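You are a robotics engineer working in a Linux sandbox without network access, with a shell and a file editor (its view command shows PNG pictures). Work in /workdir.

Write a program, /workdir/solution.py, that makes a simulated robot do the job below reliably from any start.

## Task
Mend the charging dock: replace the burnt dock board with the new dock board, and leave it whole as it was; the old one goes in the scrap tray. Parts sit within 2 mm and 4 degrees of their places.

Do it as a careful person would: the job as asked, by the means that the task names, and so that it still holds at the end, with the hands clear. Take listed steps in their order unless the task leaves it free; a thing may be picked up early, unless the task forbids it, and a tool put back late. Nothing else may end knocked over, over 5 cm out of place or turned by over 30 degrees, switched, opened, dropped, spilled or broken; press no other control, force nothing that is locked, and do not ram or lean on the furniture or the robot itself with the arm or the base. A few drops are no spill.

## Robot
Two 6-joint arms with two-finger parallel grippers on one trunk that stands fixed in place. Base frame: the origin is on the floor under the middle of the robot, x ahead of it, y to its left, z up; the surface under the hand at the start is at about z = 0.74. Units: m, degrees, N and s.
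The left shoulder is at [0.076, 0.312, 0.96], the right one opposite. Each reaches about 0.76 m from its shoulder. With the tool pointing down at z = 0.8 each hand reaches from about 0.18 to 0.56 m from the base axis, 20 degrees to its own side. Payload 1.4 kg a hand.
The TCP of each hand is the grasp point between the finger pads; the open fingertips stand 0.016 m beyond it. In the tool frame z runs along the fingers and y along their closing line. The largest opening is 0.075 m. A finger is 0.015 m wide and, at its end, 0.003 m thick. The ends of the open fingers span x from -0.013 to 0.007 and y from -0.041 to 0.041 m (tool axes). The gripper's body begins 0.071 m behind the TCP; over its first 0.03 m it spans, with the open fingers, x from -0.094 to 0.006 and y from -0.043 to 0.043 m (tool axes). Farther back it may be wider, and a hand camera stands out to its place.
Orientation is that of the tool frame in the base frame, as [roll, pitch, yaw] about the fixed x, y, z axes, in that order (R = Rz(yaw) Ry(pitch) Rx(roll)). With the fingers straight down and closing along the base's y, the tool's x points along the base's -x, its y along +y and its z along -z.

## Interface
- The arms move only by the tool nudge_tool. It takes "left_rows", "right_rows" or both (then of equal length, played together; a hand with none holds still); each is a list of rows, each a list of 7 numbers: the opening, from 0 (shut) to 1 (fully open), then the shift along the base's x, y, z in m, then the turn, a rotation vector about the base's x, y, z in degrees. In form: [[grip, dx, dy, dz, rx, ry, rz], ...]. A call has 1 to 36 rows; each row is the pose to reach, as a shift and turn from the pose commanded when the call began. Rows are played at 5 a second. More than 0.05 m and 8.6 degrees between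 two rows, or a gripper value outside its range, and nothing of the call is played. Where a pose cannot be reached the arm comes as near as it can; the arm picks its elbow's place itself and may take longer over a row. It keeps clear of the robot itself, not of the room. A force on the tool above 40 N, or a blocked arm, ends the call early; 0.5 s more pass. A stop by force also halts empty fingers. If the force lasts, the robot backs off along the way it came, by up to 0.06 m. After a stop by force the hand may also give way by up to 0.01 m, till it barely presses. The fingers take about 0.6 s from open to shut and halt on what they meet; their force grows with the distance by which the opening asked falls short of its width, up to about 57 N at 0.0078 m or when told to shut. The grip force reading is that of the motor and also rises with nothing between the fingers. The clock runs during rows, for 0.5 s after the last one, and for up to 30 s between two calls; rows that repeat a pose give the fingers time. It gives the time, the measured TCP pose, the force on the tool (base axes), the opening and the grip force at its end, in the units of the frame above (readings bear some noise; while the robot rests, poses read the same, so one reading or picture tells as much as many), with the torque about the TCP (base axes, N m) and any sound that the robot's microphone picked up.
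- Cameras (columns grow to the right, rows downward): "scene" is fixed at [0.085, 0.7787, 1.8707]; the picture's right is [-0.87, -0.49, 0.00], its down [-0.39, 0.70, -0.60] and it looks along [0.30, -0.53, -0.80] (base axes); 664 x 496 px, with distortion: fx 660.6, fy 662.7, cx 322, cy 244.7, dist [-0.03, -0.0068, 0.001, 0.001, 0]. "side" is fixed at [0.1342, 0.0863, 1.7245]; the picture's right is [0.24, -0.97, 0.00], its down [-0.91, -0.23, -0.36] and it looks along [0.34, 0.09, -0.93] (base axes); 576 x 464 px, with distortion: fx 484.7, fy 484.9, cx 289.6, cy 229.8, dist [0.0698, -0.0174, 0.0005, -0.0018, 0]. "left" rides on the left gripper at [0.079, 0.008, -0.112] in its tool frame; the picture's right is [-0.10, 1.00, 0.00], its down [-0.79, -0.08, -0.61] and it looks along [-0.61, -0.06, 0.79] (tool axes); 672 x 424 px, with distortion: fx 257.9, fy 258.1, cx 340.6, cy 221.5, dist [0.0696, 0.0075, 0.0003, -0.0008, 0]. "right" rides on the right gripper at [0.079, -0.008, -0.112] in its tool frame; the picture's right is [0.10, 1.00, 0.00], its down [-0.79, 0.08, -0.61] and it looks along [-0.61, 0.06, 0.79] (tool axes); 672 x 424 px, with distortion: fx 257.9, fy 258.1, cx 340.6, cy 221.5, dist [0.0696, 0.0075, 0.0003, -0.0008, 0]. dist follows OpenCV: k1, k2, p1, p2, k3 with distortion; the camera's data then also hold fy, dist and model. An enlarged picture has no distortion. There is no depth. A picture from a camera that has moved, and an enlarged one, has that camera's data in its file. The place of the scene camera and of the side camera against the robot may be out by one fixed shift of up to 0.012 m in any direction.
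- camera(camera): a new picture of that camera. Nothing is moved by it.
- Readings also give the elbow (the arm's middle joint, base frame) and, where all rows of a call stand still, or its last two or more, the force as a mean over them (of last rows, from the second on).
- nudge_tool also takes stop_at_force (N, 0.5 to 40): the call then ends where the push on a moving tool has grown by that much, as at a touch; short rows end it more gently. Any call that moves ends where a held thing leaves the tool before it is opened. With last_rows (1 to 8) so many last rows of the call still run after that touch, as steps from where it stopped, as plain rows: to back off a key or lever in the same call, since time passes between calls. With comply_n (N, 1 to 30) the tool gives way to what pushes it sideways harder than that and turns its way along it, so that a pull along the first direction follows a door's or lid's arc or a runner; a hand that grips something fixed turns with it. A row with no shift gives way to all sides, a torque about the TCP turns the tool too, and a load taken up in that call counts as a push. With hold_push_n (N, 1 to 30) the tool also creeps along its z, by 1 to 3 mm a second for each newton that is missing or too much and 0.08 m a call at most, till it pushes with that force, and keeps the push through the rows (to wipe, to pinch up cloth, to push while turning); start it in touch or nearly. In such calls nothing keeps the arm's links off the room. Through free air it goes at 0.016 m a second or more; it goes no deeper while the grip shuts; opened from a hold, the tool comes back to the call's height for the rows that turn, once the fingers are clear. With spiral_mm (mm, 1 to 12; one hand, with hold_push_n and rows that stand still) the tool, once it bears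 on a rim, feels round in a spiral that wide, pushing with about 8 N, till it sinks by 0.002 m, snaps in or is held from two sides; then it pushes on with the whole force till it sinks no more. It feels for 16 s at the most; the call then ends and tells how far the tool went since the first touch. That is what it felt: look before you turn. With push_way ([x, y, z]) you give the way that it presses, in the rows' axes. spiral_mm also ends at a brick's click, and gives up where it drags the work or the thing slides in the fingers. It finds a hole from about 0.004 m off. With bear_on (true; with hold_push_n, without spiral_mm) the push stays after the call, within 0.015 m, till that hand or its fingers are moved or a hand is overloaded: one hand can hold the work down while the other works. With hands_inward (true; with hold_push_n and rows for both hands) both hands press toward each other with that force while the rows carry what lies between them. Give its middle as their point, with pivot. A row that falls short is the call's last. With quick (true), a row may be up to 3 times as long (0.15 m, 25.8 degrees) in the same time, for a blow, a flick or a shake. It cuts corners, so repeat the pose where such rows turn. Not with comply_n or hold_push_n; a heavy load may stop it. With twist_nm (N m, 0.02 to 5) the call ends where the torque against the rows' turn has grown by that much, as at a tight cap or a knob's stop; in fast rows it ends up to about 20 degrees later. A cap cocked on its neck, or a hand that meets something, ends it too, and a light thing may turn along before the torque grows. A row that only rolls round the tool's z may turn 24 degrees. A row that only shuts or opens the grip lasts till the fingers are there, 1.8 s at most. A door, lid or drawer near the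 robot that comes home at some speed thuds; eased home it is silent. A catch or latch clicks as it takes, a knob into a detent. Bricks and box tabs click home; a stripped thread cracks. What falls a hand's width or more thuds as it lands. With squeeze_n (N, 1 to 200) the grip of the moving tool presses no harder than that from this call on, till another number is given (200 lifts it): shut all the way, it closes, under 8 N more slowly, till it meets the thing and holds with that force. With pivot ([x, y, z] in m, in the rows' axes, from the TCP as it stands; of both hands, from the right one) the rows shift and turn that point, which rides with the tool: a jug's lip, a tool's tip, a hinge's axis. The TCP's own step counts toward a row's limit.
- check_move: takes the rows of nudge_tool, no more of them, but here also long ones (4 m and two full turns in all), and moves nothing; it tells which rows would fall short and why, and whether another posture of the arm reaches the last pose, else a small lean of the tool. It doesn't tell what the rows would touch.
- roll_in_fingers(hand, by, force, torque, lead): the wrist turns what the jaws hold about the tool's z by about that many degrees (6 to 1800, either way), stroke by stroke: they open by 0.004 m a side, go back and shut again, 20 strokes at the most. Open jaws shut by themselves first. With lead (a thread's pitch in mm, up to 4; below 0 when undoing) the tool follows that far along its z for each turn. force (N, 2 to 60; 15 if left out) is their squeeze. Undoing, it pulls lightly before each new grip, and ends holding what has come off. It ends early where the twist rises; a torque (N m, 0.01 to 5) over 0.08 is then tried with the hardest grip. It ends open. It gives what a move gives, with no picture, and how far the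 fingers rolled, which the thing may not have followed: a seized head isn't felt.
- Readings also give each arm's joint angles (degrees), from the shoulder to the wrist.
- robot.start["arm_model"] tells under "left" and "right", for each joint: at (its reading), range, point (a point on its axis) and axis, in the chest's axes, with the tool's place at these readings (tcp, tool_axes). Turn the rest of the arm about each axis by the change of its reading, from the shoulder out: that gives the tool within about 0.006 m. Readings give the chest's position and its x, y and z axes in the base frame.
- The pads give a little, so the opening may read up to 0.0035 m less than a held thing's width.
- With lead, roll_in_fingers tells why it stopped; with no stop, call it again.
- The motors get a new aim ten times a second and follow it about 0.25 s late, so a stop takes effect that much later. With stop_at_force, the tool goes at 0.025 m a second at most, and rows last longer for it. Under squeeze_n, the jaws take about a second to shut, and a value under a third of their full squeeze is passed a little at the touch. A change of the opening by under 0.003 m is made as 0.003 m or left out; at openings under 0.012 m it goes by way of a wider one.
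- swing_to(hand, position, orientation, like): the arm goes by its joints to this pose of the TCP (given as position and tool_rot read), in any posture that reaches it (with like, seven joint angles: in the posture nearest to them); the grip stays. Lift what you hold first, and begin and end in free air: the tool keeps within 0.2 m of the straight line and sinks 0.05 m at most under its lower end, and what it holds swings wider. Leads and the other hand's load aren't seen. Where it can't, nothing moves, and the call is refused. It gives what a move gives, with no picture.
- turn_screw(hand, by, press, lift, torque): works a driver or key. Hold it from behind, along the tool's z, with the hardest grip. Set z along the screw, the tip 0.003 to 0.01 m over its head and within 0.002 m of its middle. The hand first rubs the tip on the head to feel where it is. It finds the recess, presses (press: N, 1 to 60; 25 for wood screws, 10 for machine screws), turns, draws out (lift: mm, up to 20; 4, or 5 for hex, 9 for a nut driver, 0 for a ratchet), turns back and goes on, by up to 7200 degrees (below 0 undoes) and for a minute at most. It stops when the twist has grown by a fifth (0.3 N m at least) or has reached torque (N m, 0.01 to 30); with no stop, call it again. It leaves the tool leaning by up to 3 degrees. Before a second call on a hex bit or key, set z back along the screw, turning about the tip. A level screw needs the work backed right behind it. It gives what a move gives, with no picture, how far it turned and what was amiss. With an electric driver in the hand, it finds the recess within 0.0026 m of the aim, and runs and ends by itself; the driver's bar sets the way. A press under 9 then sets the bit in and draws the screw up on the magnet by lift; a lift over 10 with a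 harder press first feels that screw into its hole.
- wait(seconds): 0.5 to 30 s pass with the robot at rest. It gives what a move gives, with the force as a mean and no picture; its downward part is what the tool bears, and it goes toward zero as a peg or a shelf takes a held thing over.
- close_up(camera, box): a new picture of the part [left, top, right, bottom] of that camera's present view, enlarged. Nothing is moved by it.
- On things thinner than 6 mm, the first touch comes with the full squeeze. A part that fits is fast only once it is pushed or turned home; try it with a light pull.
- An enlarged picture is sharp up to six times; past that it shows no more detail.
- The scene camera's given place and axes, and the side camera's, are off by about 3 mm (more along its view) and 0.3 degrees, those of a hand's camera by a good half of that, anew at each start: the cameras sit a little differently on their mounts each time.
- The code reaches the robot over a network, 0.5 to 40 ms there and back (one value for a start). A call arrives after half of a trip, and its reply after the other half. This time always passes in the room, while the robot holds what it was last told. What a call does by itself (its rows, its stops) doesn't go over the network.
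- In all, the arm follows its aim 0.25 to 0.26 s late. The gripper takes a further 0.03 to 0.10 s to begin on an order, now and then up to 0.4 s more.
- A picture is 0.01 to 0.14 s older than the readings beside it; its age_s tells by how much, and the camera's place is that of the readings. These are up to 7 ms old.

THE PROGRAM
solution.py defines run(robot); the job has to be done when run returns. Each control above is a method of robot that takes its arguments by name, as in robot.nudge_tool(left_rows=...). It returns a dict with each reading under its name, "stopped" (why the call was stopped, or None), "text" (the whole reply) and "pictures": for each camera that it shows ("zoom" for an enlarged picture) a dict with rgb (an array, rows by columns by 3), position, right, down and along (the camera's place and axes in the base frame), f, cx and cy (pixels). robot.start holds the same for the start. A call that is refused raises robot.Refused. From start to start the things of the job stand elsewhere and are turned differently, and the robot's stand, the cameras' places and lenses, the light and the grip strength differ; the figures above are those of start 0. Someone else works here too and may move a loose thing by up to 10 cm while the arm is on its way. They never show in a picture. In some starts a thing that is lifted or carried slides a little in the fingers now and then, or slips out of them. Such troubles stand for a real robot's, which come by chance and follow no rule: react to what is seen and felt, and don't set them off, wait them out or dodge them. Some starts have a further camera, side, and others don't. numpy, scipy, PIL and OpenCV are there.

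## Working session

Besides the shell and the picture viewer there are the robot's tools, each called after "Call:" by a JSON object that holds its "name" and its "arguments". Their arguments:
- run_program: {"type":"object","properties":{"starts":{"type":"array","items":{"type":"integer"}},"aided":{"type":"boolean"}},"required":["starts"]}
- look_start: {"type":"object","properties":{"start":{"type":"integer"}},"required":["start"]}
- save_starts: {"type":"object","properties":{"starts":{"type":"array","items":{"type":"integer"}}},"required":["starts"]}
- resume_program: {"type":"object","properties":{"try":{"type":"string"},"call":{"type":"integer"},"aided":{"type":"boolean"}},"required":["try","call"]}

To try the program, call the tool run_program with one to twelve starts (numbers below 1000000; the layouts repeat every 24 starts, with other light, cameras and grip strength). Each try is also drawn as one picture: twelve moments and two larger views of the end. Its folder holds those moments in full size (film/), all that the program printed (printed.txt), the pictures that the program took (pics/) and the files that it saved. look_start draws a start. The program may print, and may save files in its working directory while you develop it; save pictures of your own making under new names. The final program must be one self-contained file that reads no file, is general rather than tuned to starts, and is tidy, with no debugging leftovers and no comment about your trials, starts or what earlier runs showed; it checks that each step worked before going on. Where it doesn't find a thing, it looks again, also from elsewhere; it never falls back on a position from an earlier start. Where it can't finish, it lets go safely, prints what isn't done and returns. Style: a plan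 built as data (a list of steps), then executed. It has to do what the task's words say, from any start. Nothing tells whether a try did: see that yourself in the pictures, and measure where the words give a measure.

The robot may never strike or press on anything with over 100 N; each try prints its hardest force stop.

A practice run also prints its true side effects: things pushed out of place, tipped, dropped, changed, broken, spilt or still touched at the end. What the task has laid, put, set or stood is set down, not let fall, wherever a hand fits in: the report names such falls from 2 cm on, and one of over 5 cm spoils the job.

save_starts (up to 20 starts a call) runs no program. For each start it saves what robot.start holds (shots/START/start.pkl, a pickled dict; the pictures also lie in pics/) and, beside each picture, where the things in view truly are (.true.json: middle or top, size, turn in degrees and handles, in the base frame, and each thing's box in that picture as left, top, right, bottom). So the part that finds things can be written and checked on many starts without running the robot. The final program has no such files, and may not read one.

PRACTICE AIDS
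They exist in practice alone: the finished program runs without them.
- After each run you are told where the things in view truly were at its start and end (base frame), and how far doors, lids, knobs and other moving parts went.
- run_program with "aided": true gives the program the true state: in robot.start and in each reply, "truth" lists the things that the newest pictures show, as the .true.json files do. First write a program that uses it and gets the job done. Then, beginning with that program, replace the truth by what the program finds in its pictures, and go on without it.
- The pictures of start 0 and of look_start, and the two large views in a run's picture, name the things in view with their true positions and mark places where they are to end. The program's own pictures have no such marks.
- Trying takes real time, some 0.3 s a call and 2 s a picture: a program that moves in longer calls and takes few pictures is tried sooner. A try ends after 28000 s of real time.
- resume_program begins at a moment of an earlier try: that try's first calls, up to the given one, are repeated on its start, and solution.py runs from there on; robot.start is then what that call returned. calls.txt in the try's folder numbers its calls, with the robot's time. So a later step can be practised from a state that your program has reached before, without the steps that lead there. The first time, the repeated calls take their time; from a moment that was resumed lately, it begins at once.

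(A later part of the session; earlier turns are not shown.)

```bash
cd /workdir && cat src/p2_arm.py src/p3_vision.py src/p4_world.py
```

```text
# ---------------------------------------------------------------- arms

class Arm:
    """Kinematics of one arm, without its unused third joint."""
    STIFFNESS = np.array([80.0, 80.0, 80.0, 10.0, 10.0, 10.0])

    def __init__(self, start, hand):
        given = start['arm_model'][hand]
        chest = pose(np.array(start['chest axes'], float).T, start['chest position'])
        used = [0, 1, 3, 4, 5, 6]
        self.at = np.radians(given['at'])[used]
        self.limits = np.radians(given['range'])[used]
        self.axes = unit(np.array(given['axis'])[used] @ chest[:3, :3].T)
        self.points = apply(chest, np.array(given['point'])[used])
        self.home = chest @ pose(Rotation.from_matrix(np.transpose(given['tool_axes'])).as_matrix(), given['tcp'])
        self.shoulder = self.points[0]
        side, bend, roll = self.axes[[1, 4, 5]]
        out = np.cross(side, Z)
        along = np.linalg.lstsq(np.stack([bend, -roll], 1), self.points[5] - self.points[4], rcond=None)[0]
        self.points[5] += along[1] * roll
        self.wrist_in_tool = apply(inv(self.home), self.points[5:])
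        plane = [complex((p - self.shoulder) @ out, p[2]) for p in self.points[[1, 2, 3, 5]]]
        self.root, self.links = plane[0], np.diff(plane)
        self.heading = math.atan2(out[1], out[0])
        self.wrist_axes = np.stack([side, bend, np.cross(side, bend)], 1)

    def frames(self, q):
        """How each link has moved from the model's posture."""
        T, out = np.eye(4), []
        for i, (axis, point) in enumerate(zip(self.axes, self.points)):
            R = turn(axis, q[..., i] - self.at[i])
            T = T @ pose(R, point - R @ point)
            out.append(T)
        return out

    def forward(self, q):
        return self.frames(q)[-1] @ self.home

    def jacobian(self, q):
        """Shift and turn of the tool for each joint's turn, in the base's axes."""
        frames = np.stack(self.frames(q), -3)
        axes = (frames[..., :3, :3] @ self.axes[..., None])[..., 0]
        points = apply(frames, self.points[:, None])[..., 0, :]
        tcp = (frames[..., -1:, :, :] @ self.home)[..., :3, 3]
        return np.swapaxes(np.concatenate([np.cross(axes, tcp - points), axes], -1), -1, -2)

    def give(self, q, force):
        """How far the joints' aim has to lead them for the tool to press with this force."""
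        return np.asarray(force, float) @ self.jacobian(q)[..., :3, :] / self.STIFFNESS

    def room(self, q):
        return np.minimum(q - self.limits[:, 0], self.limits[:, 1] - q).min(-1) / DEG

    def solve(self, T):
        """Joint angles (elbow up) for poses of the tool, and how many degrees they keep from their limits."""
        w = apply(T, self.wrist_in_tool)[..., 0, :] - self.shoulder
        swing = np.arctan2(w[..., 1], w[..., 0]) - self.heading
        R = turn(Z, -swing) @ T[..., :3, :3] @ self.home[:3, :3].T
        x, y, z = np.moveaxis(R @ self.axes[5] @ self.wrist_axes, -1, 0)
        x0, _, z0 = self.axes[5] @ self.wrist_axes
        sign = math.copysign(1, z0)
        bend = sign * (np.arcsin(np.clip(x, -1, 1)) - math.asin(x0))
        pitch = np.arctan2(-y * sign, z * sign)
        rest = np.swapaxes(turn(self.axes[1], pitch) @ turn(self.axes[4], bend), -1, -2) @ R @ self.axes[4]
        roll = np.arctan2(rest @ np.cross(self.axes[5], self.axes[4]), rest @ self.axes[4])
        span = norm(w[..., :2]) + 1j * (w[..., 2] + self.shoulder[2]) - self.root - self.links[2] * np.exp(-1j * pitch)
        upper, fore = np.abs(self.links[:2])
        cosine = (np.abs(span) ** 2 - upper ** 2 - fore ** 2) / (2 * upper * fore)
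        fold = np.arccos(np.clip(cosine, -1, 1))
        rise = np.angle(span) + np.arctan2(fore * np.sin(fold), upper + fore * np.cos(fold))
        first, second = np.angle(self.links[0]) - rise, np.angle(self.links[1]) - rise + fold
        q = self.at + np.stack([swing * self.axes[0, 2], first, second - first, pitch - second, bend, roll], -1)
        middle = self.limits.mean(1)
        q = middle + wrap(q - middle)
        return q, np.minimum(self.room(q), fold / DEG - 12)

    def balls(self, q):
        """Centres and radii of balls that hold the arm from its foot to its wrist."""
        frames = self.frames(q)
        foot, shoulder, elbow, knuckle, wrist = self.points[[0, 1, 2, 3, 5]]
        line = unit(knuckle - elbow)
        crook = elbow + 0.045 * np.cross(line, self.axes[1]) + 0.012 * line
        motor = wrist + 0.05 * np.sign(self.axes[4] @ (knuckle - elbow)) * self.axes[4]
        share = np.linspace(0, 1, 7)[:, None]
        groups = [(0, foot[None], 0.055), (1, shoulder + share * (elbow - shoulder), 0.047),
                  (2, crook + share * (knuckle - crook), 0.047), (3, np.array([(knuckle + wrist) / 2, motor, wrist]), 0.043)]
        return (np.concatenate([apply(frames[i], P) for i, P, _ in groups], -2),
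                np.concatenate([np.full(len(P), radius) for _, P, radius in groups]))


def read_pose(readings, hand):
    return pose(Rotation.from_euler('xyz', readings[hand + '_tool_rot'], degrees=True).as_matrix(), readings[hand + '_position'])



# ---------------------------------------------------------------- finding things in pictures

TINT = np.array([[1 / 3, -1, -0.5], [1 / 3, 0, 1], [1 / 3, 1, -0.5]], np.float32)
Fit = namedtuple('Fit', 'pose info pull quality share colour')


class Picture:
    """A picture with its lens, its colours against the table's, and a mask of what is to be ignored."""

    def __init__(self, data, table=None):
        self.log = cv2.GaussianBlur(np.log(data['rgb'].astype(np.float32) + 15), (0, 0), 0.7)
        self.size = np.array(self.log.shape[1::-1])
        self.f = np.array([data['f'], data.get('fy', data['f'])], float)
        self.centre = np.array([data['cx'], data['cy']], float)
        self.lens = np.array(data.get('dist', np.zeros(5)), float)
        self.mask = np.zeros(self.log.shape[:2], np.uint8)
        self.mask[[0, -1]] = self.mask[:, [0, -1]] = 1
        tint = self.log @ TINT
        some = tint[::3, ::3].reshape(-1, 3)
        self.table = np.array((4.65, 0.64, 0.03) if table is None else table)
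        for width in ((9, 0.3, 0.18), (0.6, 0.15, 0.08)):
            near = some[(np.abs(some - self.table) < width).all(1)]
            if len(near) > 0.06 * len(some):
                self.table = np.median(near, 0)
        self.tint = tint - self.table.astype(np.float32)
        self.maps = {}

    def project(self, P):
        x = P[..., :2] / np.maximum(P[..., 2:], 0.005)
        if self.lens.any():
            k1, k2, p1, p2, k3 = self.lens
            x = np.clip(x, -4, 4)
            a, b = x[..., 0], x[..., 1]
            r = np.minimum(a * a + b * b, 3.0)
            gain = 1 + r * (k1 + r * (k2 + r * k3))
            x = np.stack([a * gain + 2 * p1 * a * b + p2 * (r + 2 * a * a), b * gain + p1 * (r + 2 * b * b) + 2 * p2 * a * b], -1)
        return x * self.f + self.centre

    def pixels(self, uv):
        u, v = np.moveaxis(np.clip(uv + 0.5, 0, self.size - 1).astype(int), -1, 0)
        return v, u

    def ignore(self, corners):
        """Mask a convex body, given in the camera's frame."""
        corners = corners[corners[:, 2] > 0.005]
        if len(corners) > 2:
            outline = cv2.convexHull(np.clip(self.project(corners), -9000, 9000).round().astype(np.int32))
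            cv2.fillConvexPoly(self.mask, outline, 1)

    def likeness(self, materials):
        """For each pixel, from 0 to 1, how well it fits one of the materials."""
        if materials not in self.maps:
            looks = [np.array(list(MATERIALS.values())[i], np.float32) for i in materials]
            off = np.min([np.square((self.tint - mean) / width) @ np.ones(3, np.float32) for mean, width in looks], 0)
            self.maps[materials] = 1 / (1 + np.square(off / 5))
        return self.maps[materials]

    def colour_score(self, spots, T):
        """From 0 to 1, how well the colours fit a thing at each of these poses in the camera's frame."""
        P, materials, areas, halo, ground = spots
        bare = self.likeness(ground)
        v, u = self.pixels(self.project(apply(T, P)))
        value = 0.4 * (1 - bare[v, u])
        for material in np.unique(materials):
            own = materials == material
            value[..., own] += 0.6 * self.likeness((material,))[v[..., own], u[..., own]]
        inside = np.where(self.mask[v, u], 0.45, value) @ areas / max(areas.sum(), 1e-9)
        v, u = self.pixels(self.project(apply(T, halo)))
        return inside * (np.where(self.mask[v, u], 0.65, bare[v, u]).sum(-1) + 4.5) / (len(halo) + 5)

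    def steps_near(self, uv, normal, sigma):
        """For each point, the offset along its normal of the likeliest step in colour, and that step's strength."""
        reach = int(np.clip(2.5 * sigma, 3, 40)) + 2
        s = np.arange(-reach, reach + 0.1, 0.5)
        along = normal[:, ::-1] * (1, -1)
        grid = uv[:, None, None] + s[:, None, None] * normal[:, None, None] + np.array([[-1.7], [0], [1.7]]) * along[:, None, None]
        profile = cv2.remap(self.log, grid.reshape(len(uv), -1, 2).astype(np.float32), None, cv2.INTER_LINEAR,
                            borderMode=cv2.BORDER_REPLICATE).reshape(len(uv), len(s), 3, 3).sum(2)
        step = norm(profile[:, 3:] - profile[:, :-3]) / 4.5
        s = s[2:-3] + 0.25
        before, peak, after = step[:, :-2], step[:, 1:-1], step[:, 2:]
        strength = np.where((peak >= before) & (peak > after), peak ** 2 / (peak ** 2 + 0.05 ** 2), 0)
        best = (strength * (0.7 + np.minimum(peak, 0.3)) * np.exp(-0.5 * (s / sigma) ** 2)).argmax(1)
        before, peak, after, strength = (a[np.arange(len(uv)), best] for a in (before, peak, after, strength))
        return s[best] + np.clip(0.25 * (before - after) / np.minimum(before - 2 * peak + after, -1e-6), -0.25, 0.25), strength

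    def match(self, edges, T, guess, info, sigmas):
        """Draw the pose T to the picture's edges, within ever fewer mm, while a prior holds it near the guess."""
        scale = self.f[0] / max(T[2, 3], 0.03) * MM
        for sigma in sigmas:
            Q = apply(T, edges[0])
            uv = self.project(Q)
            keep = (Q[:, 2] > 0.02) & (self.mask[self.pixels(uv)] == 0)
            if keep.sum() < 8:
                return Fit(T, np.zeros((6, 6)), np.zeros(6), 0.0, 0.0, 0.0)
            P, along, weight, Q, uv = (a[keep] for a in (*edges, Q, uv))
            slope = np.stack([self.project(Q + 1e-5 * T[:3, i]) - uv for i in range(3)], 2) / 1e-5
            normal = unit((slope @ along[..., None])[..., 0])[:, ::-1] * (1, -1)
            rate = (normal[:, None] @ slope)[:, 0]
            J = np.hstack([rate, np.cross(P, rate)])
            width = max(sigma * scale, 0.8)
            offset, strength = self.steps_near(uv, normal, width)
            away, x = between(guess, T), np.zeros(6)
            for _ in range(3):
                agree = weight * strength / (1 + ((offset - J @ x) / (0.7 * width)) ** 2) ** 2
                trust = agree / (12 * ((0.1 * scale) ** 2 + 0.25 ** 2))
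                H = J.T @ (trust[:, None] * J)
                x = np.linalg.solve(H + info, J.T @ (trust * offset) - info @ away)
            T = T @ twist(x)
        return Fit(T, H, info @ (away + x), agree.sum() / (weight.sum() + 3), weight.sum() / edges[2].sum(), 0.0)


class Figure:
    """A thing with the parts that sit in it, and other things that may hide it: (shape, pose in its frame) each."""

    def __init__(self, members, screens=()):
        self.members, self.screens = members, list(screens)
        self.corners = np.vstack([apply(T, shape.corners) for shape, T in members])

    def showing(self, P, eye, own=None, margin=-0.15 * MM):
        keep = np.ones(len(P), bool)
        for i, (shape, T) in enumerate(self.members + self.screens):
            back = inv(T)
            Q, at = apply(back, P), apply(back, eye[None])[0]
            middle, line = (shape.low + shape.high) / 2, unit(at - Q)
            near = keep & (norm(np.cross(middle - Q, line)) < norm(shape.high - middle) + 0.01)
            if shape is not own and near.any():
                keep[near] = ~shape.hides(Q[near], at, margin=margin + (i >= len(self.members)) * MM)
        return keep

    def edges(self, eye):
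        found = []
        for shape, T in self.members:
            P, along, weight = shape.edges_from(apply(inv(T), eye[None])[0])
            keep = self.showing(apply(T, P), eye, shape)
            found.append((apply(T, P)[keep], along[keep] @ T[:3, :3].T, weight[keep]))
        return [np.concatenate(a) for a in zip(*found)]

    def spots(self, eye, most=200):
        found, halo = [], []
        for shape, T in self.members:
            P, materials, areas = shape.spots_from(apply(inv(T), eye[None])[0])
            keep = self.showing(apply(T, P), eye, shape)
            found.append((apply(T, P)[keep], materials[keep], areas[keep]))
            rim = apply(T, shape.halo)
            halo.append(rim[self.showing(2 * rim - eye, eye, margin=0.4 * shape.grain * MM)])
        found, halo = [np.concatenate(a) for a in zip(*found)], np.vstack(halo)
        return [a[thin(len(a), most)] for a in found] + [halo[thin(len(halo), most)], self.members[0][0].ground]


def eye_of(T):
    return inv(T)[:3, 3]


def colour_fit(picture, spots, guess, cov, count=300):
    """Poses near the guess whose colours fit well, the best one first, and its score."""
    random, root = np.random.default_rng(0), np.linalg.cholesky(cov)
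    mean, scatter = np.zeros(6), 1.3 * np.eye(6)
    for _ in range(6):
        z = mean + random.normal(size=(count, 6)) @ scatter.T
        z[0] = mean
        poses = guess @ twist(z @ root.T)
        scores = picture.colour_score(spots, poses)
        best = np.argsort(0.003 * (z ** 2).sum(1) - scores)[:count // 12]
        mean = z[best].mean(0)
        scatter = np.linalg.cholesky(0.8 * np.cov(z[best].T) + 0.2 * scatter @ scatter.T)
    return poses[best], scores[best[0]]


def locate(picture, figure, guess, cov):
    """The pose in the camera's frame that fits the picture best, given a guess and its covariance."""
    cov = cov + spread(0.3, 0.3)
    info, root = np.linalg.inv(cov), np.linalg.cholesky(cov)
    starts = guess @ twist(np.random.default_rng(0).normal(size=(9, 6)) @ root.T)
    doubt = np.sqrt(np.mean(norm(apply(starts, figure.corners) - apply(guess, figure.corners)) ** 2))
    starts[0] = guess
    if doubt > 4 * MM:
        starts[1:] = colour_fit(picture, figure.spots(eye_of(guess)), guess, cov)[0][:16:2]
    edges = figure.edges(eye_of(starts[1]))
    spots = figure.spots(eye_of(starts[1]))
    few = [a[thin(len(a), 220)] for a in edges]
    sigmas = (2.8, 2, 1.4, 1, 0.7, 0.5, 0.35)
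    tries = [picture.match(few, T, guess, info, sigmas[i % 3 + (doubt < 4 * MM):]) for i, T in enumerate(starts)]
    away = between(guess, np.array([fit.pose for fit in tries]))
    merit = np.array([fit.quality + 0.3 * picture.colour_score(spots, fit.pose) for fit in tries])
    T = tries[np.argmax(merit - 0.002 * ((away @ info) * away).sum(1))].pose
    fit = picture.match(figure.edges(eye_of(T)), T, guess, info / 4, (0.7, 0.5, 0.35, 0.3, 0.3))
    return fit._replace(colour=float(picture.colour_score(spots, fit.pose)))


def sweep(picture, camera, figure, area, yaws, most=3):
    """The likeliest places, as (score, pose), of a thing that stands somewhere in this area of the table."""
    size = np.ptp(figure.corners, axis=0)
    step = max(size[:2].min() / 5, 0.008)
    x, y = (a.ravel() for a in np.meshgrid(*(np.arange(low, high, step) for low, high in area)))
    view = inv(camera)
    at = picture.pixels(picture.project(apply(view, np.c_[x, y, np.full(len(x), TABLE + size[2] / 3)])))
    busy = (picture.likeness(figure.members[0][0].ground) < 0.5) & (picture.mask == 0)
    keep = cv2.dilate(busy.astype(np.uint8), np.ones((5, 5), np.uint8))[at] > 0
    poses = flat(x[keep], y[keep], np.array(yaws)[:, None])
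    scores = np.zeros(poses.shape[:2])
    for i, yaw in enumerate(yaws):
        scores[i] = picture.colour_score(figure.spots(eye_of(view @ flat(x.mean(), y.mean(), yaw)), 50), view @ poses[i])
    poses, scores, found = poses.reshape(-1, 4, 4), scores.ravel(), []
    while len(found) < most and scores.max(initial=0) > 0.25:
        best = poses[scores.argmax()]
        scores[norm(poses[:, :3, 3] - best[:3, 3]) < 0.6 * size[0]] = 0
        cov = spread((0.6 * step / MM, 0.6 * step / MM, 0.1), (0.1, 0.1, 12))
        near, score = colour_fit(picture, figure.spots(eye_of(view @ best)), view @ best, cov, 150)
        found.append((score, camera @ near[0]))
    return sorted(found, key=lambda item: -item[0])


# ---------------------------------------------------------------- what is believed about the world

LYING = spread((0, 0, 0.3), (0.25, 0.25, 0))


def given_pose(picture):
    axes = np.transpose([picture['right'], picture['down'], picture['along']])
    return pose(Rotation.from_matrix(axes).as_matrix(), picture['position'])


class World:
    """A Kalman filter over the arms' joint errors and the poses of cameras and things.

    Each camera and thing hangs on a parent: a hand, the dock's base, or None for the room.
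    """
    JOINT_ERROR = np.radians([1.0, 1.0, 1.5, 3.0, 3.0, 3.0])
    JOINT_DRIFT = np.radians([0.3, 0.3, 0.4, 1.0, 0.8, 0.8])
    JOINT_JITTER = np.radians([0.06, 0.05, 0.06, 0.12, 0.1, 0.1])

    def __init__(self, start):
        self.arms = {hand: Arm(start, hand) for hand in HANDS}
        self.cameras = [name for name in ('side', 'scene') + HANDS if name in start['pictures']]
        names = list(HANDS) + [name + ' camera' for name in self.cameras] + list(DRAWINGS)
        self.block = {name: slice(6 * i, 6 * i + 6) for i, name in enumerate(names)}
        self.P = np.zeros((6 * len(names),) * 2)
        self.value, self.parent, self.joints, self.opening = {}, {}, {}, {}
        self.read(start)
        for hand in HANDS:
            self.put(hand, None, np.zeros(6), np.diag(self.JOINT_ERROR ** 2))
        for name in self.cameras:
            T = given_pose(start['pictures'][name])
            if name in HANDS:
                self.put(name + ' camera', name, inv(read_pose(start, name)) @ T, spread(1.8, 0.25))
            else:
                self.put(name + ' camera', None, T, spread(7, 0.35))

    def read(self, readings):
        for hand, arm in self.arms.items():
            joints = arm.solve(read_pose(readings, hand))[0]
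            way = np.abs(joints - self.joints.get(hand, joints)).sum() / DEG
            self.loosen(hand, np.diag(self.JOINT_DRIFT ** 2 * min(way / 100, 1) + self.JOINT_JITTER ** 2 * min(way / 2, 1)))
            self.joints[hand], self.opening[hand] = joints, max(readings[hand + '_grip_width'], 0.0)

    def put(self, name, parent, value, cov):
        own = self.block[name]
        self.P[own] = self.P[:, own] = 0
        self.parent[name], self.value[name], self.P[own, own] = parent, value, cov

    def loosen(self, name, cov):
        self.P[self.block[name], self.block[name]] += cov

    def chain(self, name):
        return [name] + self.chain(self.parent[name]) if name else []

    def knows(self, name):
        return name is None or name in self.value and self.knows(self.parent[name])

    def things(self):
        return [name for name in DRAWINGS if self.knows(name)]

    def within(self, name):
        """The things that go along with this thing or hand, itself first if it is one."""
        found = [other for other in DRAWINGS if other in self.value and self.parent[other] == name]
        return [name] * (name in DRAWINGS) + [inner for other in found for inner in self.within(other)]

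    def at(self, name, varied=None, change=None):
        if name is None:
            return np.eye(4)
        x = change if name == varied else np.zeros(6)
        if name in HANDS:
            return self.arms[name].forward(self.joints[name] + self.value[name] + x)
        return self.at(self.parent[name], varied, change) @ self.value[name] @ twist(x)

    def relative(self, a, b):
        """The pose of b in a's frame, and how it changes with the filter's state."""
        T, J = inv(self.at(a)) @ self.at(b), np.zeros((6, len(self.P)))
        for name in set(self.chain(a)) ^ set(self.chain(b)):
            varied = inv(self.at(a, name, 1e-6 * np.eye(6))) @ self.at(b, name, 1e-6 * np.eye(6))
            J[:, self.block[name]] = between(T, varied).T / 1e-6
        return T, J

    def expect(self, a, b):
        T, J = self.relative(a, b)
        return T, J @ self.P @ J.T

    def measure(self, a, b, T, info, pull=np.zeros(6), floor=np.zeros((6, 6))):
        """Take in that b is at T in a's frame: `info` and `pull` give the measure's weight and slope, `floor` its least error."""
        soften = np.linalg.inv(np.eye(6) + info @ floor)
        info, pull, total = soften @ info, soften @ pull, np.zeros(len(self.P))
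        for attempt in range(4):
            now, J = self.relative(a, b)
            S = J @ self.P @ J.T
            solver = np.linalg.inv(np.eye(6) + info @ S)
            force = solver @ (pull - info @ (between(T, now) - J @ total))
            surprise = force @ S @ force
            if attempt == 0 and surprise > 25:
                self.loosen(b, np.diag((S @ force) ** 2) + spread(0.5, 0.5))
                continue
            change, total = self.P @ J.T @ force - total, self.P @ J.T @ force
            for name, value in self.value.items():
                x = change[self.block[name]]
                self.value[name] = value + x if name in HANDS else value @ twist(x)
        self.P -= self.P @ J.T @ solver @ info @ J @ self.P
        self.P = (self.P + self.P.T) / 2

    def hang(self, name, parent, cov):
        """Let the thing go along with another parent from now on."""
        T, J = self.relative(parent, name)
        change = np.eye(len(self.P))
        change[self.block[name]] = J
        self.P = change @ self.P @ change.T
        self.parent[name], self.value[name] = parent, T
        self.loosen(name, cov)

    def lay(self, name, height=TABLE):
        """Take in that the thing lies flat at this height."""
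        T = self.at(name)
        self.measure(None, name, flat(T[0, 3], T[1, 3], heading(T), height), np.linalg.pinv(LYING))

    def members(self, name):
        return [(model(part), np.eye(4) if part == name else self.value[part]) for part in self.within(name)]

    def figure(self, name):
        back, own = inv(self.at(name)), self.within(name)
        return Figure(self.members(name), [(model(other), back @ self.at(other)) for other in self.things() if other not in own])

    def mask_robot(self, picture, camera):
        view = inv(self.at(camera + ' camera'))
        for hand, arm in self.arms.items():
            tool, pieces = view @ self.at(hand), hand_pieces(hand, self.opening[hand])
            for piece in pieces[:7] if hand == camera else pieces:
                picture.ignore(apply(tool, grown(piece, 1.2 * MM if hand == camera else 10 * MM)))
            if hand != camera:
                centres, radii = arm.balls(self.joints[hand] + self.value[hand])
                for centre, radius in zip(apply(view, centres), radii):
                    picture.ignore(grown(centre[None], radius + 12 * MM))
```

```bash
cd /workdir && cat src/p5_plan.py
```

```text
# ---------------------------------------------------------------- choosing grips, places and routes

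RISE = 38 * MM
TIPS = cuboid((-4.5, 7), (0,), (16,)) * MM
BEAM = np.array([(-0.08, -0.45, TABLE), (0.165, 0.45, 0.86)])
BENCH = ((0.2, 0.8), (-0.45, 0.55))
Grip = namedtuple('Grip', 'hand pose width opening squeeze tilt cost')
Pull = namedtuple('Pull', 'grip helper path cost')

# Where a thing is held (mm): y of the pads, height of the tips, closing direction (degrees), width, opening; and a cost.
TOWER = [(-4, 9, 90, 16, 32, 0), (-4, 9, 0, 10, 26, 0)]
BACK_REST = [(9.4, 36, 90, 55.6, 75, 0), (9.4, 41, 0, 10.2, 28, 2)]
TILTS = (-12, 0, 8, 16, 24, 32, 39, 45)
HOLDS = {'new board': (TOWER, TILTS, 35), 'burnt board': (TOWER, TILTS, 35), 'cover': (BACK_REST, TILTS, 200),
         'weight': ([(0, 1.8, 0, 42, 60, 0)], TILTS[:4], 200)}


@lru_cache(None)
def grips(name):
    """All the ways to hold a thing. The whole dock is held by its cover."""
    if name == 'base':
        return [grip._replace(pose=shift(z=SEATS['cover']) @ grip.pose) for grip in grips('cover')]
    holds, tilts, squeeze = HOLDS[name]
    found = []
    for hand, (y, height, way, width, opening, cost), flip, tilt in itertools.product(HANDS, holds, (0, 180), tilts):
        R = turn(Z, (way + flip) * DEG) @ DOWN @ turn(Y, -tilt * DEG)
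        p = (np.array([0, y, 0]) - R @ (1, 0, 10)) * MM
        p[2] = height * MM - (TIPS @ R[2]).min()
        found.append(Grip(hand, pose(R, p), width * MM, opening * MM, squeeze, tilt, cost + 0.04 * abs(tilt)))
    return found


@lru_cache(None)
def pulls():
    """Ways, in the dock's frame, for one hand to hold the cover while the other bears on the plug.

    The helper's shut fingers lean in from the front and wedge between the plug's top and the cover's back rest.
    """
    approach = np.array([(0, -60, 24), (0, -25, 13), (0, -9, 8), (0, -1, 5), (0, 0, 0)]) * MM
    found = []
    for grip in grips('base'):
        if grip.cost > 0.5 or grip.pose[1, 0] > -0.5:
            continue
        helper = HANDS[grip.hand == 'left']
        holder = cKDTree(apply(grip.pose, hand_cloud(grip.hand, 55)))
        for lean, cant, yaw, flip in itertools.product((36, 42, 48), (-18, -9, 0, 9, 18), (-10, 0, 10), (0, 180)):
            R = turn(Z, yaw * DEG) @ turn(Y, cant * DEG) @ turn(X, lean * DEG) @ turn(Z, flip * DEG) @ DOWN
            end = cuboid((-4.5, 7), (-3, 3), (16,)) @ R.T
            edge = end[np.argsort(end @ R[:, 1] * R[2, 1])[:2]].mean(0)
            path = pose(R, np.array([-edge[0], 3.5 - end[:, 1].max(), 31.7 + 0.06 * abs(cant) + 0.07 * abs(yaw) - edge[2]]) * MM + approach)
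            gap = holder.query(apply(path[2:], hand_cloud(helper, 0)))[0].min()
            if gap > 6 * MM:
                cost = grip.cost + 0.25 * max(0, 14 - gap / MM) + 0.04 * (lean - 36) + 0.03 * abs(cant) + 0.07 * abs(yaw)
                found.append(Pull(grip, helper, path, cost))
    return found


def cheapest(estimates, exact, most=150):
    """The option of least exact cost, as (cost, index, detail); an estimate never exceeds the exact cost."""
    best = (np.inf, None, None)
    for i in np.argsort(estimates)[:most]:
        if estimates[i] >= best[0]:
            break
        costs = exact(i)
        if costs.min() < best[0]:
            best = (costs.min(), i, costs.argmin())
    return best


def cramped(room):
    """The cost of coming within so many degrees of a joint's limit."""
    return np.where(room > 4, 0.1 * np.maximum(20 - room, 0), np.inf)


def crowded(gap):
    return np.where(gap > 6 * MM, 0.2 * np.maximum(30 - gap / MM, 0), np.inf)


def remoteness(poses, T):
    return 7 * norm(poses[:, :3, 3] - T[:3, 3]) + 0.6 * np.abs(wrap(heading(poses) - heading(T)))


def refined(arm, keys, step, most_turn=5 * DEG):
    """Joint angles through these key ones, in small steps."""
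    T = arm.forward(keys)
    moves = between(T[:-1], T[1:])
    need = np.max([norm(moves[:, :3]) / step, norm(moves[:, 3:]) / most_turn, np.abs(np.diff(keys, axis=0)).max(1) / most_turn], 0)
    marks = np.r_[0, np.cumsum(need + 1e-6)]
    at = np.linspace(0, marks[-1], math.ceil(marks[-1]) + 1)
    return np.stack([np.interp(at, marks, joint) for joint in keys.T], 1)


class Planner:
    CELL = 0.005

    def __init__(self, world):
        self.world = world
        self.cells = np.stack(np.meshgrid(*(np.arange(low, high, self.CELL) for low, high in BENCH), [TABLE], indexing='ij'), -1)[:, :, 0]
        self.foreign = np.zeros(self.cells.shape[:2], bool)

    def room(self, hand, T):
        arm = self.world.arms[hand]
        q, room = arm.solve(T)
        return np.minimum(room, arm.room(q - self.world.value[hand]))

    def weakness(self, hand, T, force):
        """The cost of the aim passing a joint's limit when the tool is to press upward with this force."""
        arm = self.world.arms[hand]
        q = self.posture(hand, T) - self.world.value[hand]
        return 0.3 * max(3 - arm.room(q + arm.give(q, Z * force)), 0)

    def posture(self, hand, T):
        """True joint angles for a pose, kept within the limits."""
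        arm = self.world.arms[hand]
        low, high = arm.limits.T + self.world.value[hand]
        return np.clip(arm.solve(T)[0], low + 2 * DEG, high - 2 * DEG)

    def body(self, hand, q=None, opening=None):
        """Points and radii of a hand and its arm: as it stands with its load, or empty with these joints and opening."""
        world, load = self.world, []
        q = world.joints[hand] + world.value[hand] if q is None else q
        if opening is None:
            opening = world.opening[hand]
            load = [apply(inv(world.at(hand)) @ world.at(name), model(name).cloud) for name in world.within(hand)]
        cloud = np.vstack([hand_cloud(hand, 5 * round(opening / MM / 5))] + load)
        centres, radii = world.arms[hand].balls(q)
        P = np.concatenate([apply(world.arms[hand].forward(q), cloud), centres[..., 5:, :]], -2)
        return P, np.r_[np.zeros(len(cloud)), radii[5:]]

    def gaps(self, body, skip=(), other=None, floor=20 * MM):
        """For each posture of a body, its least distance from the things, the room and another body."""
        P, radii = body
        gap = np.minimum(P[..., 2] - TABLE + floor, norm(np.maximum(np.maximum(BEAM[0] - P, P - BEAM[1]), 0)))
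        for name in self.world.things():
            if name not in skip:
                gap = np.minimum(gap, model(name).distance(apply(inv(self.world.at(name)), P), 0.04 + 0.04 * (name == 'leaflet')))
        if other:
            Q, sizes = other
            gap = np.minimum(gap, cKDTree(Q[sizes == 0]).query(P, distance_upper_bound=0.08)[0])
            for centre, size in zip(Q[sizes > 0], sizes[sizes > 0]):
                gap = np.minimum(gap, norm(P - centre) - size + 10 * MM)
        return (gap - radii).min(-1)

    def route(self, hand, goal):
        """True joint angles along a free way to a pose: up, across and down, and low if a thing is carried."""
        world, arm = self.world, self.world.arms[hand]
        start, end = world.joints[hand] + world.value[hand], self.posture(hand, goal)
        A, M, B = arm.forward(np.array([start, (start + end) / 2, end]))
        across, load = unit(np.cross(Z, B[:3, 3] - A[:3, 3])), world.within(hand)
        options = []
        for level, side in itertools.product((0, 0.07, 0.09, 0.11, 0.13, 0.16, 0.2, 0.25), np.arange(-4, 5) * 0.045):
            a, b = (shift(z=max(TABLE + level - T[2, 3], 0)) @ T for T in (A, B))
            vias = np.array([a, pose(M[:3, :3], (a[:3, 3] + b[:3, 3]) / 2 + side * across), b])
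            length = norm(np.diff([T[:3, 3] for T in (A, *vias, B)], axis=0)).sum()
            options.append((length + 3 * level * bool(load), vias))
        other, best = self.body(HANDS[hand == 'left']), (np.inf, None, None)
        for cost, vias in sorted(options, key=lambda option: option[0]):
            if cost < best[0]:
                path = refined(arm, np.vstack([start, self.posture(hand, vias), end]), 0.02)
                gap = self.gaps(self.body(hand, path), load, other, 5 * MM)
                way = np.r_[0, np.cumsum(norm(np.diff(arm.forward(path)[:, :3, 3], axis=0)))]
                need = np.minimum(25 * MM, np.minimum(gap[0] + 0.3 * way, gap[-1] + 0.3 * (way[-1] - way)))
                lack = max((need - gap).max() - 2 * MM, 0)
                best = min(best, (cost + 80 * lack, lack, path), key=lambda option: option[0])
        if best[1] > 14 * MM:
            raise Mishap(f'the {hand} hand has no free way')
        return best[2][1:]

    def reach_costs(self, ways, poses):
        """What it costs the arms to hold a thing at each pose in each way, and a little above."""
        costs = np.zeros((len(poses), len(ways)))
        for i, grip in enumerate(ways):
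            T = poses @ grip.pose
            costs[:, i] = cramped(np.minimum(self.room(grip.hand, T), self.room(grip.hand, shift(z=RISE) @ T)))
        return costs

    def with_crowding(self, costs, ways, place, skip):
        """Add to the ways' costs what it costs to get the hand in among the other things."""
        costs = costs.copy()
        for i in np.flatnonzero(np.isfinite(costs)):
            hand = ways[i].hand
            costs[i] += crowded(self.gaps(self.body(hand, self.posture(hand, place @ ways[i].pose), ways[i].opening), skip))
        return costs

    def free_spots(self, name, area=((0.26, 0.6), (-0.25, 0.5)), yaws=np.arange(12) * math.pi / 6):
        """Poses on the table where the thing has room, and what each costs for being near other things."""
        def cell(P):
            index = ((P[..., :2] - self.cells[0, 0, :2]) / self.CELL).round().astype(int)
            return tuple(np.moveaxis(np.clip(index, 0, np.array(self.foreign.shape) - 1), -1, 0))

        world, taken = self.world, self.foreign.astype(np.uint8)
        for other in set(world.things()) - set(world.within(name)):
            outline = np.stack(cell(apply(world.at(other), model(other).corners))[::-1], 1)
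            cv2.fillConvexPoly(taken, cv2.convexHull(outline.astype(np.int32)), 1)
        distance = cv2.distanceTransform(1 - taken, cv2.DIST_L2, 5) * self.CELL
        x, y, yaw = (a.ravel() for a in np.meshgrid(*(np.arange(low, high, 0.02) for low, high in area), yaws))
        poses = flat(x, y, yaw)
        gap = distance[cell(apply(poses, sparse(model(name).cloud * (1, 1, 0), 0.015)))].min(1)
        return poses[gap > 0.02], 70 * np.maximum(0.08 - gap[gap > 0.02], 0)

    def leg(self, name, goals, prices, seat=None):
        """How to move a thing towards the best goal: a grip, and that goal's index or else a place on the way."""
        world = self.world
        here, ways, own = world.at(name), list(grips(name)), world.within(name)
        skip_here, skip_there = (own + world.within('base') * (parent == 'base') for parent in (world.parent[name], seat))
        if world.parent[name] in HANDS:
            hand = world.parent[name]
            nearest = min((g for g in ways if g.hand == hand), key=lambda g: norm(between(g.pose, inv(world.value[name]))))
            ways.append(nearest._replace(pose=inv(world.value[name])))
            first = np.r_[np.full(len(ways) - 1, np.inf), 0]
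        else:
            first = self.with_crowding(self.reach_costs(ways, here[None])[0], ways, here, skip_here)
        if not np.isfinite(first).any():
            raise Mishap(f'no hand can get at the {name}')
        own_cost, tilt = np.array([(grip.cost, grip.tilt) for grip in ways]).T
        strain = 0.012 * tilt ** 2
        first += own_cost + strain * (world.parent[name] == 'base')
        last = self.reach_costs(ways, goals) + prices[:, None] + strain * (seat == 'base')
        direct, goal, way = cheapest((first + last).min(1), lambda i: self.with_crowding(first + last[i], ways, goals[i], skip_there))
        relay = 5.0
        if direct < first.min() + last.min() + relay:
            return ways[way], goal, goals[goal]
        last = own_cost + np.min([self.with_crowding(last[i], ways, goals[i], skip_there) for i in np.argsort(last.min(1))[:12]], 0)
        spots, fees = self.free_spots(name)
        target = goals[np.argmin(prices), :3, 3]
        fees = 0.5 * fees + 3 * (norm(spots[:, :3, 3] - here[:3, 3]) + 2 * norm(spots[:, :3, 3] - target))
        between_costs, far = self.reach_costs(ways, spots), 40.0

        def by_way_of(i):
            costs = self.with_crowding(between_costs[i] + np.where(np.isfinite(np.minimum(first, last)), 0, np.inf), ways, spots[i], own)
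            return first + costs + fees[i] + min((costs + last).min(), far)

        estimates = (first + between_costs).min(1) + fees + np.minimum((between_costs + last).min(1), far)
        total, spot, first_way = cheapest(estimates, by_way_of, 80)
        if direct <= total + relay and goal is not None:
            return ways[way], goal, goals[goal]
        if spot is None:
            raise Mishap(f'there is no place to take the {name} to')
        return ways[first_way], None, spots[spot]

    def pull_estimates(self, docks):
        """What each way to pull the cover costs the arms at each pose of the dock."""
        ways, held = pulls(), {}
        costs = np.zeros((len(docks), len(ways)))
        for i, way in enumerate(ways):
            key = way.grip.hand, way.grip.tilt
            if key not in held:
                held[key] = self.reach_costs([way.grip], docks)[:, 0]
            costs[:, i] = way.cost + held[key] + cramped(self.room(way.helper, docks[:, None] @ way.path[::2]).min(1) - 3)
        return costs

    def best_pull(self, dock, estimates, most=12):
        """The cost and the way of the best pull at a pose of the dock."""
        def exact(i):
            way, skip = pulls()[i], self.world.within('base')
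            holder = self.body(way.grip.hand, self.posture(way.grip.hand, dock @ way.grip.pose), way.grip.opening)
            helper = self.body(way.helper, self.posture(way.helper, dock @ way.path[::2]), 0.0)
            arms = self.gaps((helper[0][:, helper[1] > 0], helper[1][helper[1] > 0]), skip, holder).min()
            links = self.gaps((holder[0][holder[1] > 0], holder[1][holder[1] > 0]), skip, (helper[0][-1], helper[1]))
            weak = self.weakness(way.grip.hand, dock @ way.grip.pose, 26) + self.weakness(way.helper, dock @ way.path[-1], -26)
            return estimates[i] + weak + crowded(np.array([self.gaps(holder, skip), self.gaps(helper, skip).min(), arms, links])).sum(keepdims=True)

        cost, i, _ = cheapest(estimates, exact, most)
        return cost, None if i is None else pulls()[i]

    def work_places(self):
        """Poses of the dock where the cover can be pulled and each part seated, with their costs; the present one first."""
        here = self.world.at('base')
        docks, prices = self.free_spots('base', ((0.36, 0.49), (-0.1, 0.24)), np.radians(np.arange(-130, -49, 10)))
        docks = np.concatenate([here[None], docks])
        prices = np.r_[0, 0.5 * prices] + remoteness(docks, here)
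        for part in ('new board', 'weight', 'cover'):
            strain = [grip.cost + 0.012 * grip.tilt ** 2 for grip in grips(part)]
            prices += (self.reach_costs(grips(part), docks @ shift(z=SEATS[part])) + strain).min(1)
        estimates = self.pull_estimates(docks)
        order = np.r_[0, 1 + np.argsort((prices + estimates.min(1))[1:])]
        keep, costs = [], []
        for i in order[:150]:
            if len(keep) < 25 or min(costs) > prices[i] + estimates[i].min():
                keep.append(i)
                costs.append(prices[i] + self.best_pull(docks[i], estimates[i], 6)[0])
        return docks[keep], np.array(costs)
```

```bash
cd /workdir && cat src/p6_rig.py
```

```text
# ---------------------------------------------------------------- moving and looking

ROUGH = ('leaflet', 'stamp', 'rest', 'tray')
PARK = {hand: pose(turn(Z, -25 * DEG * side) @ DOWN, (0.25, 0.33 * side, 0.97)) for hand, side in zip(HANDS, (1, -1))}
LOOKOUTS = [{hand: pose(turn(Z, yaw * DEG * side) @ turn(Y, -lean * DEG) @ DOWN, (x, y * side, 0.95))
             for hand, side in zip(HANDS, (1, -1))}
            for x, y, yaw, lean in ((0.4, 0.2, -20, 5), (0.42, 0.33, 10, 10), (0.36, 0.14, -50, 0))]


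class Rig:
    """The robot as it moves and looks, keeping the world's model up to date."""
    PLAY = np.radians([0.14, 0.33, 0.24, 0.21, 0.22, 0.17])

    def __init__(self, robot):
        self.robot, self.world = robot, World(robot.start)
        self.planner = Planner(self.world)
        self.lenses = {name: Picture(robot.start['pictures'][name]) for name in self.world.cameras}
        self.tables = {name: picture.table for name, picture in self.lenses.items()}
        self.readings, self.heard, self.doubted = robot.start, '', set()
        self.grip = {hand: min(self.world.opening[hand] / OPEN, 1.0) for hand in HANDS}
        self.load = dict.fromkeys(HANDS, 0.0)
        self.lead, self.slack = ({hand: np.zeros(6) for hand in HANDS} for _ in range(2))

    def note(self, reply):
        if 'left_position' in reply:
            self.readings = reply
            self.world.read(reply)
        self.heard += ' '.join(line for line in reply.get('text', '').splitlines() if 'heard' in line)
        return reply

    def drive(self, paths, push=None, step=0.02):
        """Move hands through true joint angles. The aim leads the soft joints by their friction, load and push (N, down).

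        Without a push, the hand is taken to be in free air, and what it falls short by is learnt.
        """
        world, aims, sides = self.world, {}, {}
        before = dict(world.joints)
        for hand, path in paths.items():
            arm, path = world.arms[hand], np.vstack([before[hand], path - world.value[hand]])
            side = [self.slack[hand]]
            for change in np.diff(path, axis=0):
                side.append(np.clip(side[-1] + change / (0.12 * DEG), -1, 1))
            force = Z * (self.load[hand] - (push or {}).get(hand, 0))
            keys = np.clip(path + arm.give(path, force) + self.PLAY * side, arm.limits[:, 0] + DEG, arm.limits[:, 1] - DEG)
            keys[0] = before[hand] + self.lead[hand]
            aims[hand], sides[hand] = refined(arm, keys, step, min(5, 300 * step) * DEG), side[-1]
        count = max(map(len, aims.values()))
        for first in range(0, count - 1, 24):
            rows = {}
            for hand, aim in aims.items():
                T = world.arms[hand].forward(aim[np.minimum(np.arange(first, min(first + 25, count)), len(aim) - 1)])
                turns = rotvec(T[1:, :3, :3] @ T[0, :3, :3].T) / DEG
                rows[hand + '_rows'] = np.c_[np.full(len(turns), self.grip[hand]), T[1:, :3, 3] - T[0, :3, 3], turns].tolist()
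            reply = self.note(self.robot.nudge_tool(**rows))
            if reply['stopped']:
                break
        trouble = reply['stopped'] and f"a move was stopped ({reply['stopped']})"
        for hand, aim in aims.items():
            arm, q = world.arms[hand], world.joints[hand]
            self.lead[hand], self.slack[hand] = aim[-1] - q, sides[hand]
            spare = self.lead[hand] - arm.give(q, Z * self.load[hand])
            if reply['stopped']:
                self.lead[hand] -= spare
            elif push is None and norm(self.force(hand)) > 9:
                trouble = f'the {hand} hand has met something'
            elif push is None:
                moved = np.abs(q - before[hand]) > 0.2 * DEG
                self.slack[hand] = np.where(moved, sides[hand], np.clip(spare / self.PLAY, -1, 1))
                error = spare - self.PLAY * self.slack[hand]
                self.lead[hand] -= np.clip(np.abs(error).max() / (1.5 * DEG), 0.5, 1) * error
                self.dbg = error
        if trouble:
            raise Mishap(trouble)

    def force(self, hand):
        """The force on a hand, apart from its load."""
        return self.readings[hand + '_wrist_force'] + Z * self.load[hand]

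    def line(self, hand, goal, count=3):
        here = self.world.at(hand)
        return self.planner.posture(hand, here @ twist(np.arange(1, count + 1)[:, None] / count * between(here, goal)))

    def settle(self, hand, goal, tolerance=1.2 * MM, tries=3, step=0.008):
        """Go straight to a near pose, and correct till the hand is there."""
        for _ in range(tries):
            self.drive({hand: self.line(hand, goal)}, step=step)
            error = between(self.world.at(hand), goal)
            if norm(error[:3]) < tolerance and norm(error[3:]) < tolerance / 0.08:
                break

    def bear(self, pushes, goals=None):
        """Let hands push down (N; up if below 0) from the height they have; at these poses, or where they are."""
        paths = {}
        for hand in pushes:
            T = np.array(goals[hand] if goals else self.world.at(hand))
            T[2, 3] = self.world.at(hand)[2, 3]
            paths[hand] = self.planner.posture(hand, T[None])
        self.drive(paths, pushes, step=0.006)

    def travel(self, hand, goal):
        self.drive({hand: self.planner.route(hand, goal)}, step=0.02 if self.world.within(hand) else 0.03)

    def fingers(self, hand, opening, squeeze=200):
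        self.grip[hand] = opening / OPEN
        self.note(self.robot.nudge_tool(**{hand + '_rows': [[self.grip[hand], 0, 0, 0, 0, 0, 0]] * 3}, squeeze_n=squeeze))

    def park(self, hand, goal=None):
        goal = PARK[hand] if goal is None else goal
        if norm(between(self.world.at(hand), goal)) > 0.12 or norm(between(self.world.at(hand), goal)[:3]) > 0.03:
            self.travel(hand, goal)

    def picture(self, camera, points=None):
        """A new picture with the robot masked; enlarged, if points (in the camera's frame) are to fill it."""
        if points is None:
            reply = self.robot.camera(camera=camera)
        else:
            lens = self.lenses[camera]
            uv = np.clip(lens.project(points), 0, lens.size)
            half = lens.size * np.clip(0.55 * (np.ptp(uv, axis=0) / lens.size).max(), 0.08, 0.5)
            middle = np.clip((uv.min(0) + uv.max(0)) / 2, half, lens.size - half)
            reply = self.robot.close_up(camera=camera, box=np.r_[middle - half, middle + half].tolist())
        picture = Picture(self.note(reply)['pictures'][camera if points is None else 'zoom'], self.tables[camera])
        self.world.mask_robot(picture, camera)
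        return picture

    def enlarge(self, camera, *names):
        points = []
        for name in names:
            T, cov = self.world.expect(camera + ' camera', name)
            steps = 2.5 * np.linalg.cholesky(cov + spread(1, 1)).T
            points.append(apply(T @ twist(np.vstack([steps, -steps])), Figure(self.world.members(name)).corners).reshape(-1, 3))
        return self.picture(camera, np.vstack(points))

    def accept(self, camera, name, fit):
        """Take a fit into the world's model, if it is good enough."""
        if name in ROUGH:
            good, info = fit.colour > 0.55, np.linalg.inv(spread((4, 4, 8), (6, 6, 4)))
            fit = fit._replace(info=info, pull=np.zeros(6)) if fit.quality < 0.5 else fit
        else:
            good = fit.quality > 0.42 and fit.share > 0.15
        if good:
            floor = spread(1.5, 1.5) if name in ROUGH else spread(0.2, 0.25)
            self.world.measure(camera + ' camera', name, fit.pose, fit.info, fit.pull, floor)
            self.doubted.discard(name)
        return good

    def look(self, camera, *names):
        """Measure things that are about where they are believed to be; return those that are not seen."""
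        world, picture, unseen = self.world, self.enlarge(camera, *names), []
        for name in names:
            guess, cov = world.expect(camera + ' camera', name)
            fit = locate(picture, world.figure(name), guess, cov)
            if fit.quality < 0.55:
                slip = spread((6, 6, 1), (1.5, 1.5, 6)) if world.parent[name] is None else spread(3.5, 5)
                wider = locate(picture, world.figure(name), guess, cov + slip)
                if wider.quality > fit.quality + 0.07:
                    world.loosen(name, slip)
                    fit = wider
            if not self.accept(camera, name, fit):
                unseen.append(name)
        return unseen

    def watch(self, camera, *names):
        unseen = self.look(camera, *names)
        if unseen:
            self.doubted.update(unseen)
            raise Mishap(f'the {unseen[0]} is not seen where it should be')

    def calibrate(self, hand):
        """Find how the hand's camera sits from where it sees the fingertips."""
        T, cov = self.world.expect(hand + ' camera', hand)
        edges, info = fingertip_shape(self.world.opening[hand]), np.linalg.inv(cov)
        picture = self.picture(hand, apply(T, grown(edges[0], 0.01)))
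        picture.mask[1:-1, 1:-1] = 0
        starts = T @ shift(*(2 * MM * np.vstack([np.zeros(3), np.eye(3), -np.eye(3)])).T)
        fit = max((picture.match(edges, start, T, info, (3, 2, 1.4, 1, 0.7, 0.5, 0.3, 0.3)) for start in starts), key=lambda f: f.quality)
        if fit.quality > 0.55:
            self.world.measure(hand + ' camera', hand, fit.pose, fit.info, fit.pull, spread(0.3, 0.3))

    def hide_things(self, picture, camera, names):
        picture = copy.copy(picture)
        picture.mask, view = picture.mask.copy(), inv(self.world.at(camera + ' camera'))
        for name in names:
            for solid in model(name).solids:
                picture.ignore(apply(view @ self.world.at(name), grown(solid.corners, (20 if name == 'leaflet' else 4) * MM)))
        return picture

    def is_gone(self, name, pictures):
        """Whether the pictures show that a thing is not at its believed place."""
        scores = []
        for camera, picture in pictures.items():
            T, cov = self.world.expect(camera + ' camera', name)
            whole, spots = Figure(self.world.members(name)).spots(eye_of(T), 2000), self.world.figure(name).spots(eye_of(T), 2000)
            if (picture.mask[picture.pixels(picture.project(apply(T, spots[0])))] == 0).sum() > 0.6 * len(whole[0]):
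                near, score = colour_fit(picture, self.world.figure(name).spots(eye_of(T)), T, cov + spread(1, 1), 120)
                scores.append(score)
        return max(scores, default=1) < 0.55

    def identify(self, camera, name, guesses, cov):
        """Try guesses at a thing's pose on an enlarged picture, and keep the best one if it fits."""
        world, before = self.world, copy.deepcopy(self.world)
        world.put(name, None, guesses[0], cov)
        picture, fits = self.enlarge(camera, name), []
        for T in guesses:
            world.put(name, None, T, cov)
            fit = locate(picture, world.figure(name), *world.expect(camera + ' camera', name))
            kept = 0.03 * math.cos(heading(T) - heading(before.at(name))) if before.knows(name) else 0
            fits.append((fit.quality + 0.5 * fit.colour + kept, fit, T))
        _, fit, T = max(fits, key=lambda item: item[0])
        world.put(name, None, T, cov)
        if fit.colour > 0.4 and self.accept(camera, name, fit):
            return True
        world.P, world.value, world.parent = before.P, before.value, before.parent
        return False

    def find(self, name, pictures):
        """Search the wide pictures for a thing, and make sure of it in an enlarged one."""
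        world, figure = self.world, Figure(self.world.members(name))
        area, yaws = BENCH, np.arange(16) * math.pi / 8
        if name == 'leaflet':
            area, yaws = ((0.65, 1.0), BENCH[1]), np.radians(np.arange(-120, -59, 10))
        grounds = ('rest', 'tray') if 'board' in name else ()
        others = set(world.things()) - set(world.within(name)) - set(grounds) - self.doubted
        found = [(score - 0.1 * (camera in HANDS), camera, T) for camera, picture in pictures.items()
                 for score, T in sweep(self.hide_things(picture, camera, others), world.at(camera + ' camera'), figure, area, yaws)]
        loose = spread((10, 10, 4), (7, 7, 10)) if grounds else LYING + spread((10, 10, 0), (0, 0, 10))
        turns = flat(0, 0, np.radians([0] if name in ROUGH else np.arange(0, 360, 45 if grounds else 180)), 0)
        return any(score > 0.42 and self.identify(camera, name, T @ turns, loose)
                   for score, camera, T in sorted(found, key=lambda item: -item[0])[:4])

    def survey(self, needed=()):
        """Check where the loose things lie, and search for those that are missing; from elsewhere, too, if they are needed."""
        world = self.world
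        pictures = {camera: self.picture(camera) for camera in world.cameras if camera not in HANDS}
        loose = [name for name in DRAWINGS if world.parent.get(name) is None]
        missing = [name for name in loose if name in self.doubted or not world.knows(name) or self.is_gone(name, pictures)]
        self.doubted.update(missing)
        missing = [name for name in missing if not self.find(name, pictures)]
        for lookout in [None, PARK] + LOOKOUTS:
            if not set(missing) & set(needed):
                break
            for hand in HANDS:
                if lookout and not world.within(hand):
                    self.park(hand, lookout[hand])
            pictures = {camera: self.picture(camera) for camera in (world.cameras if lookout else HANDS)} | ({} if lookout else pictures)
            missing = [name for name in missing if not self.find(name, pictures)]
        self.doubted -= set(missing) - set(needed)
        self.mark_foreign(pictures, [name for name in missing if world.knows(name)])
        return missing

    def mark_foreign(self, pictures, missing):
        """Note the parts of the table that are taken by something unknown, or where a missing thing may be hidden."""
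        cells = self.planner.cells
        seen = bare = near = np.zeros_like(self.planner.foreign)
        for camera in set(pictures) - set(HANDS):
            picture = self.hide_things(pictures[camera], camera, set(self.world.things()) - set(missing))
            at = picture.pixels(picture.project(apply(inv(self.world.at(camera + ' camera')), cells)))
            seen, bare = seen | (picture.mask[at] == 0), bare | (picture.likeness((MATERIAL['table'],))[at] > 0.2)
        for name in missing:
            near = near | (norm(cells - self.world.at(name)[:3, 3]) < 0.15)
        taken = ((seen | near) & ~bare).astype(np.uint8)
        self.planner.foreign = cv2.morphologyEx(taken, cv2.MORPH_OPEN, np.ones((4, 4), np.uint8)) > 0
```

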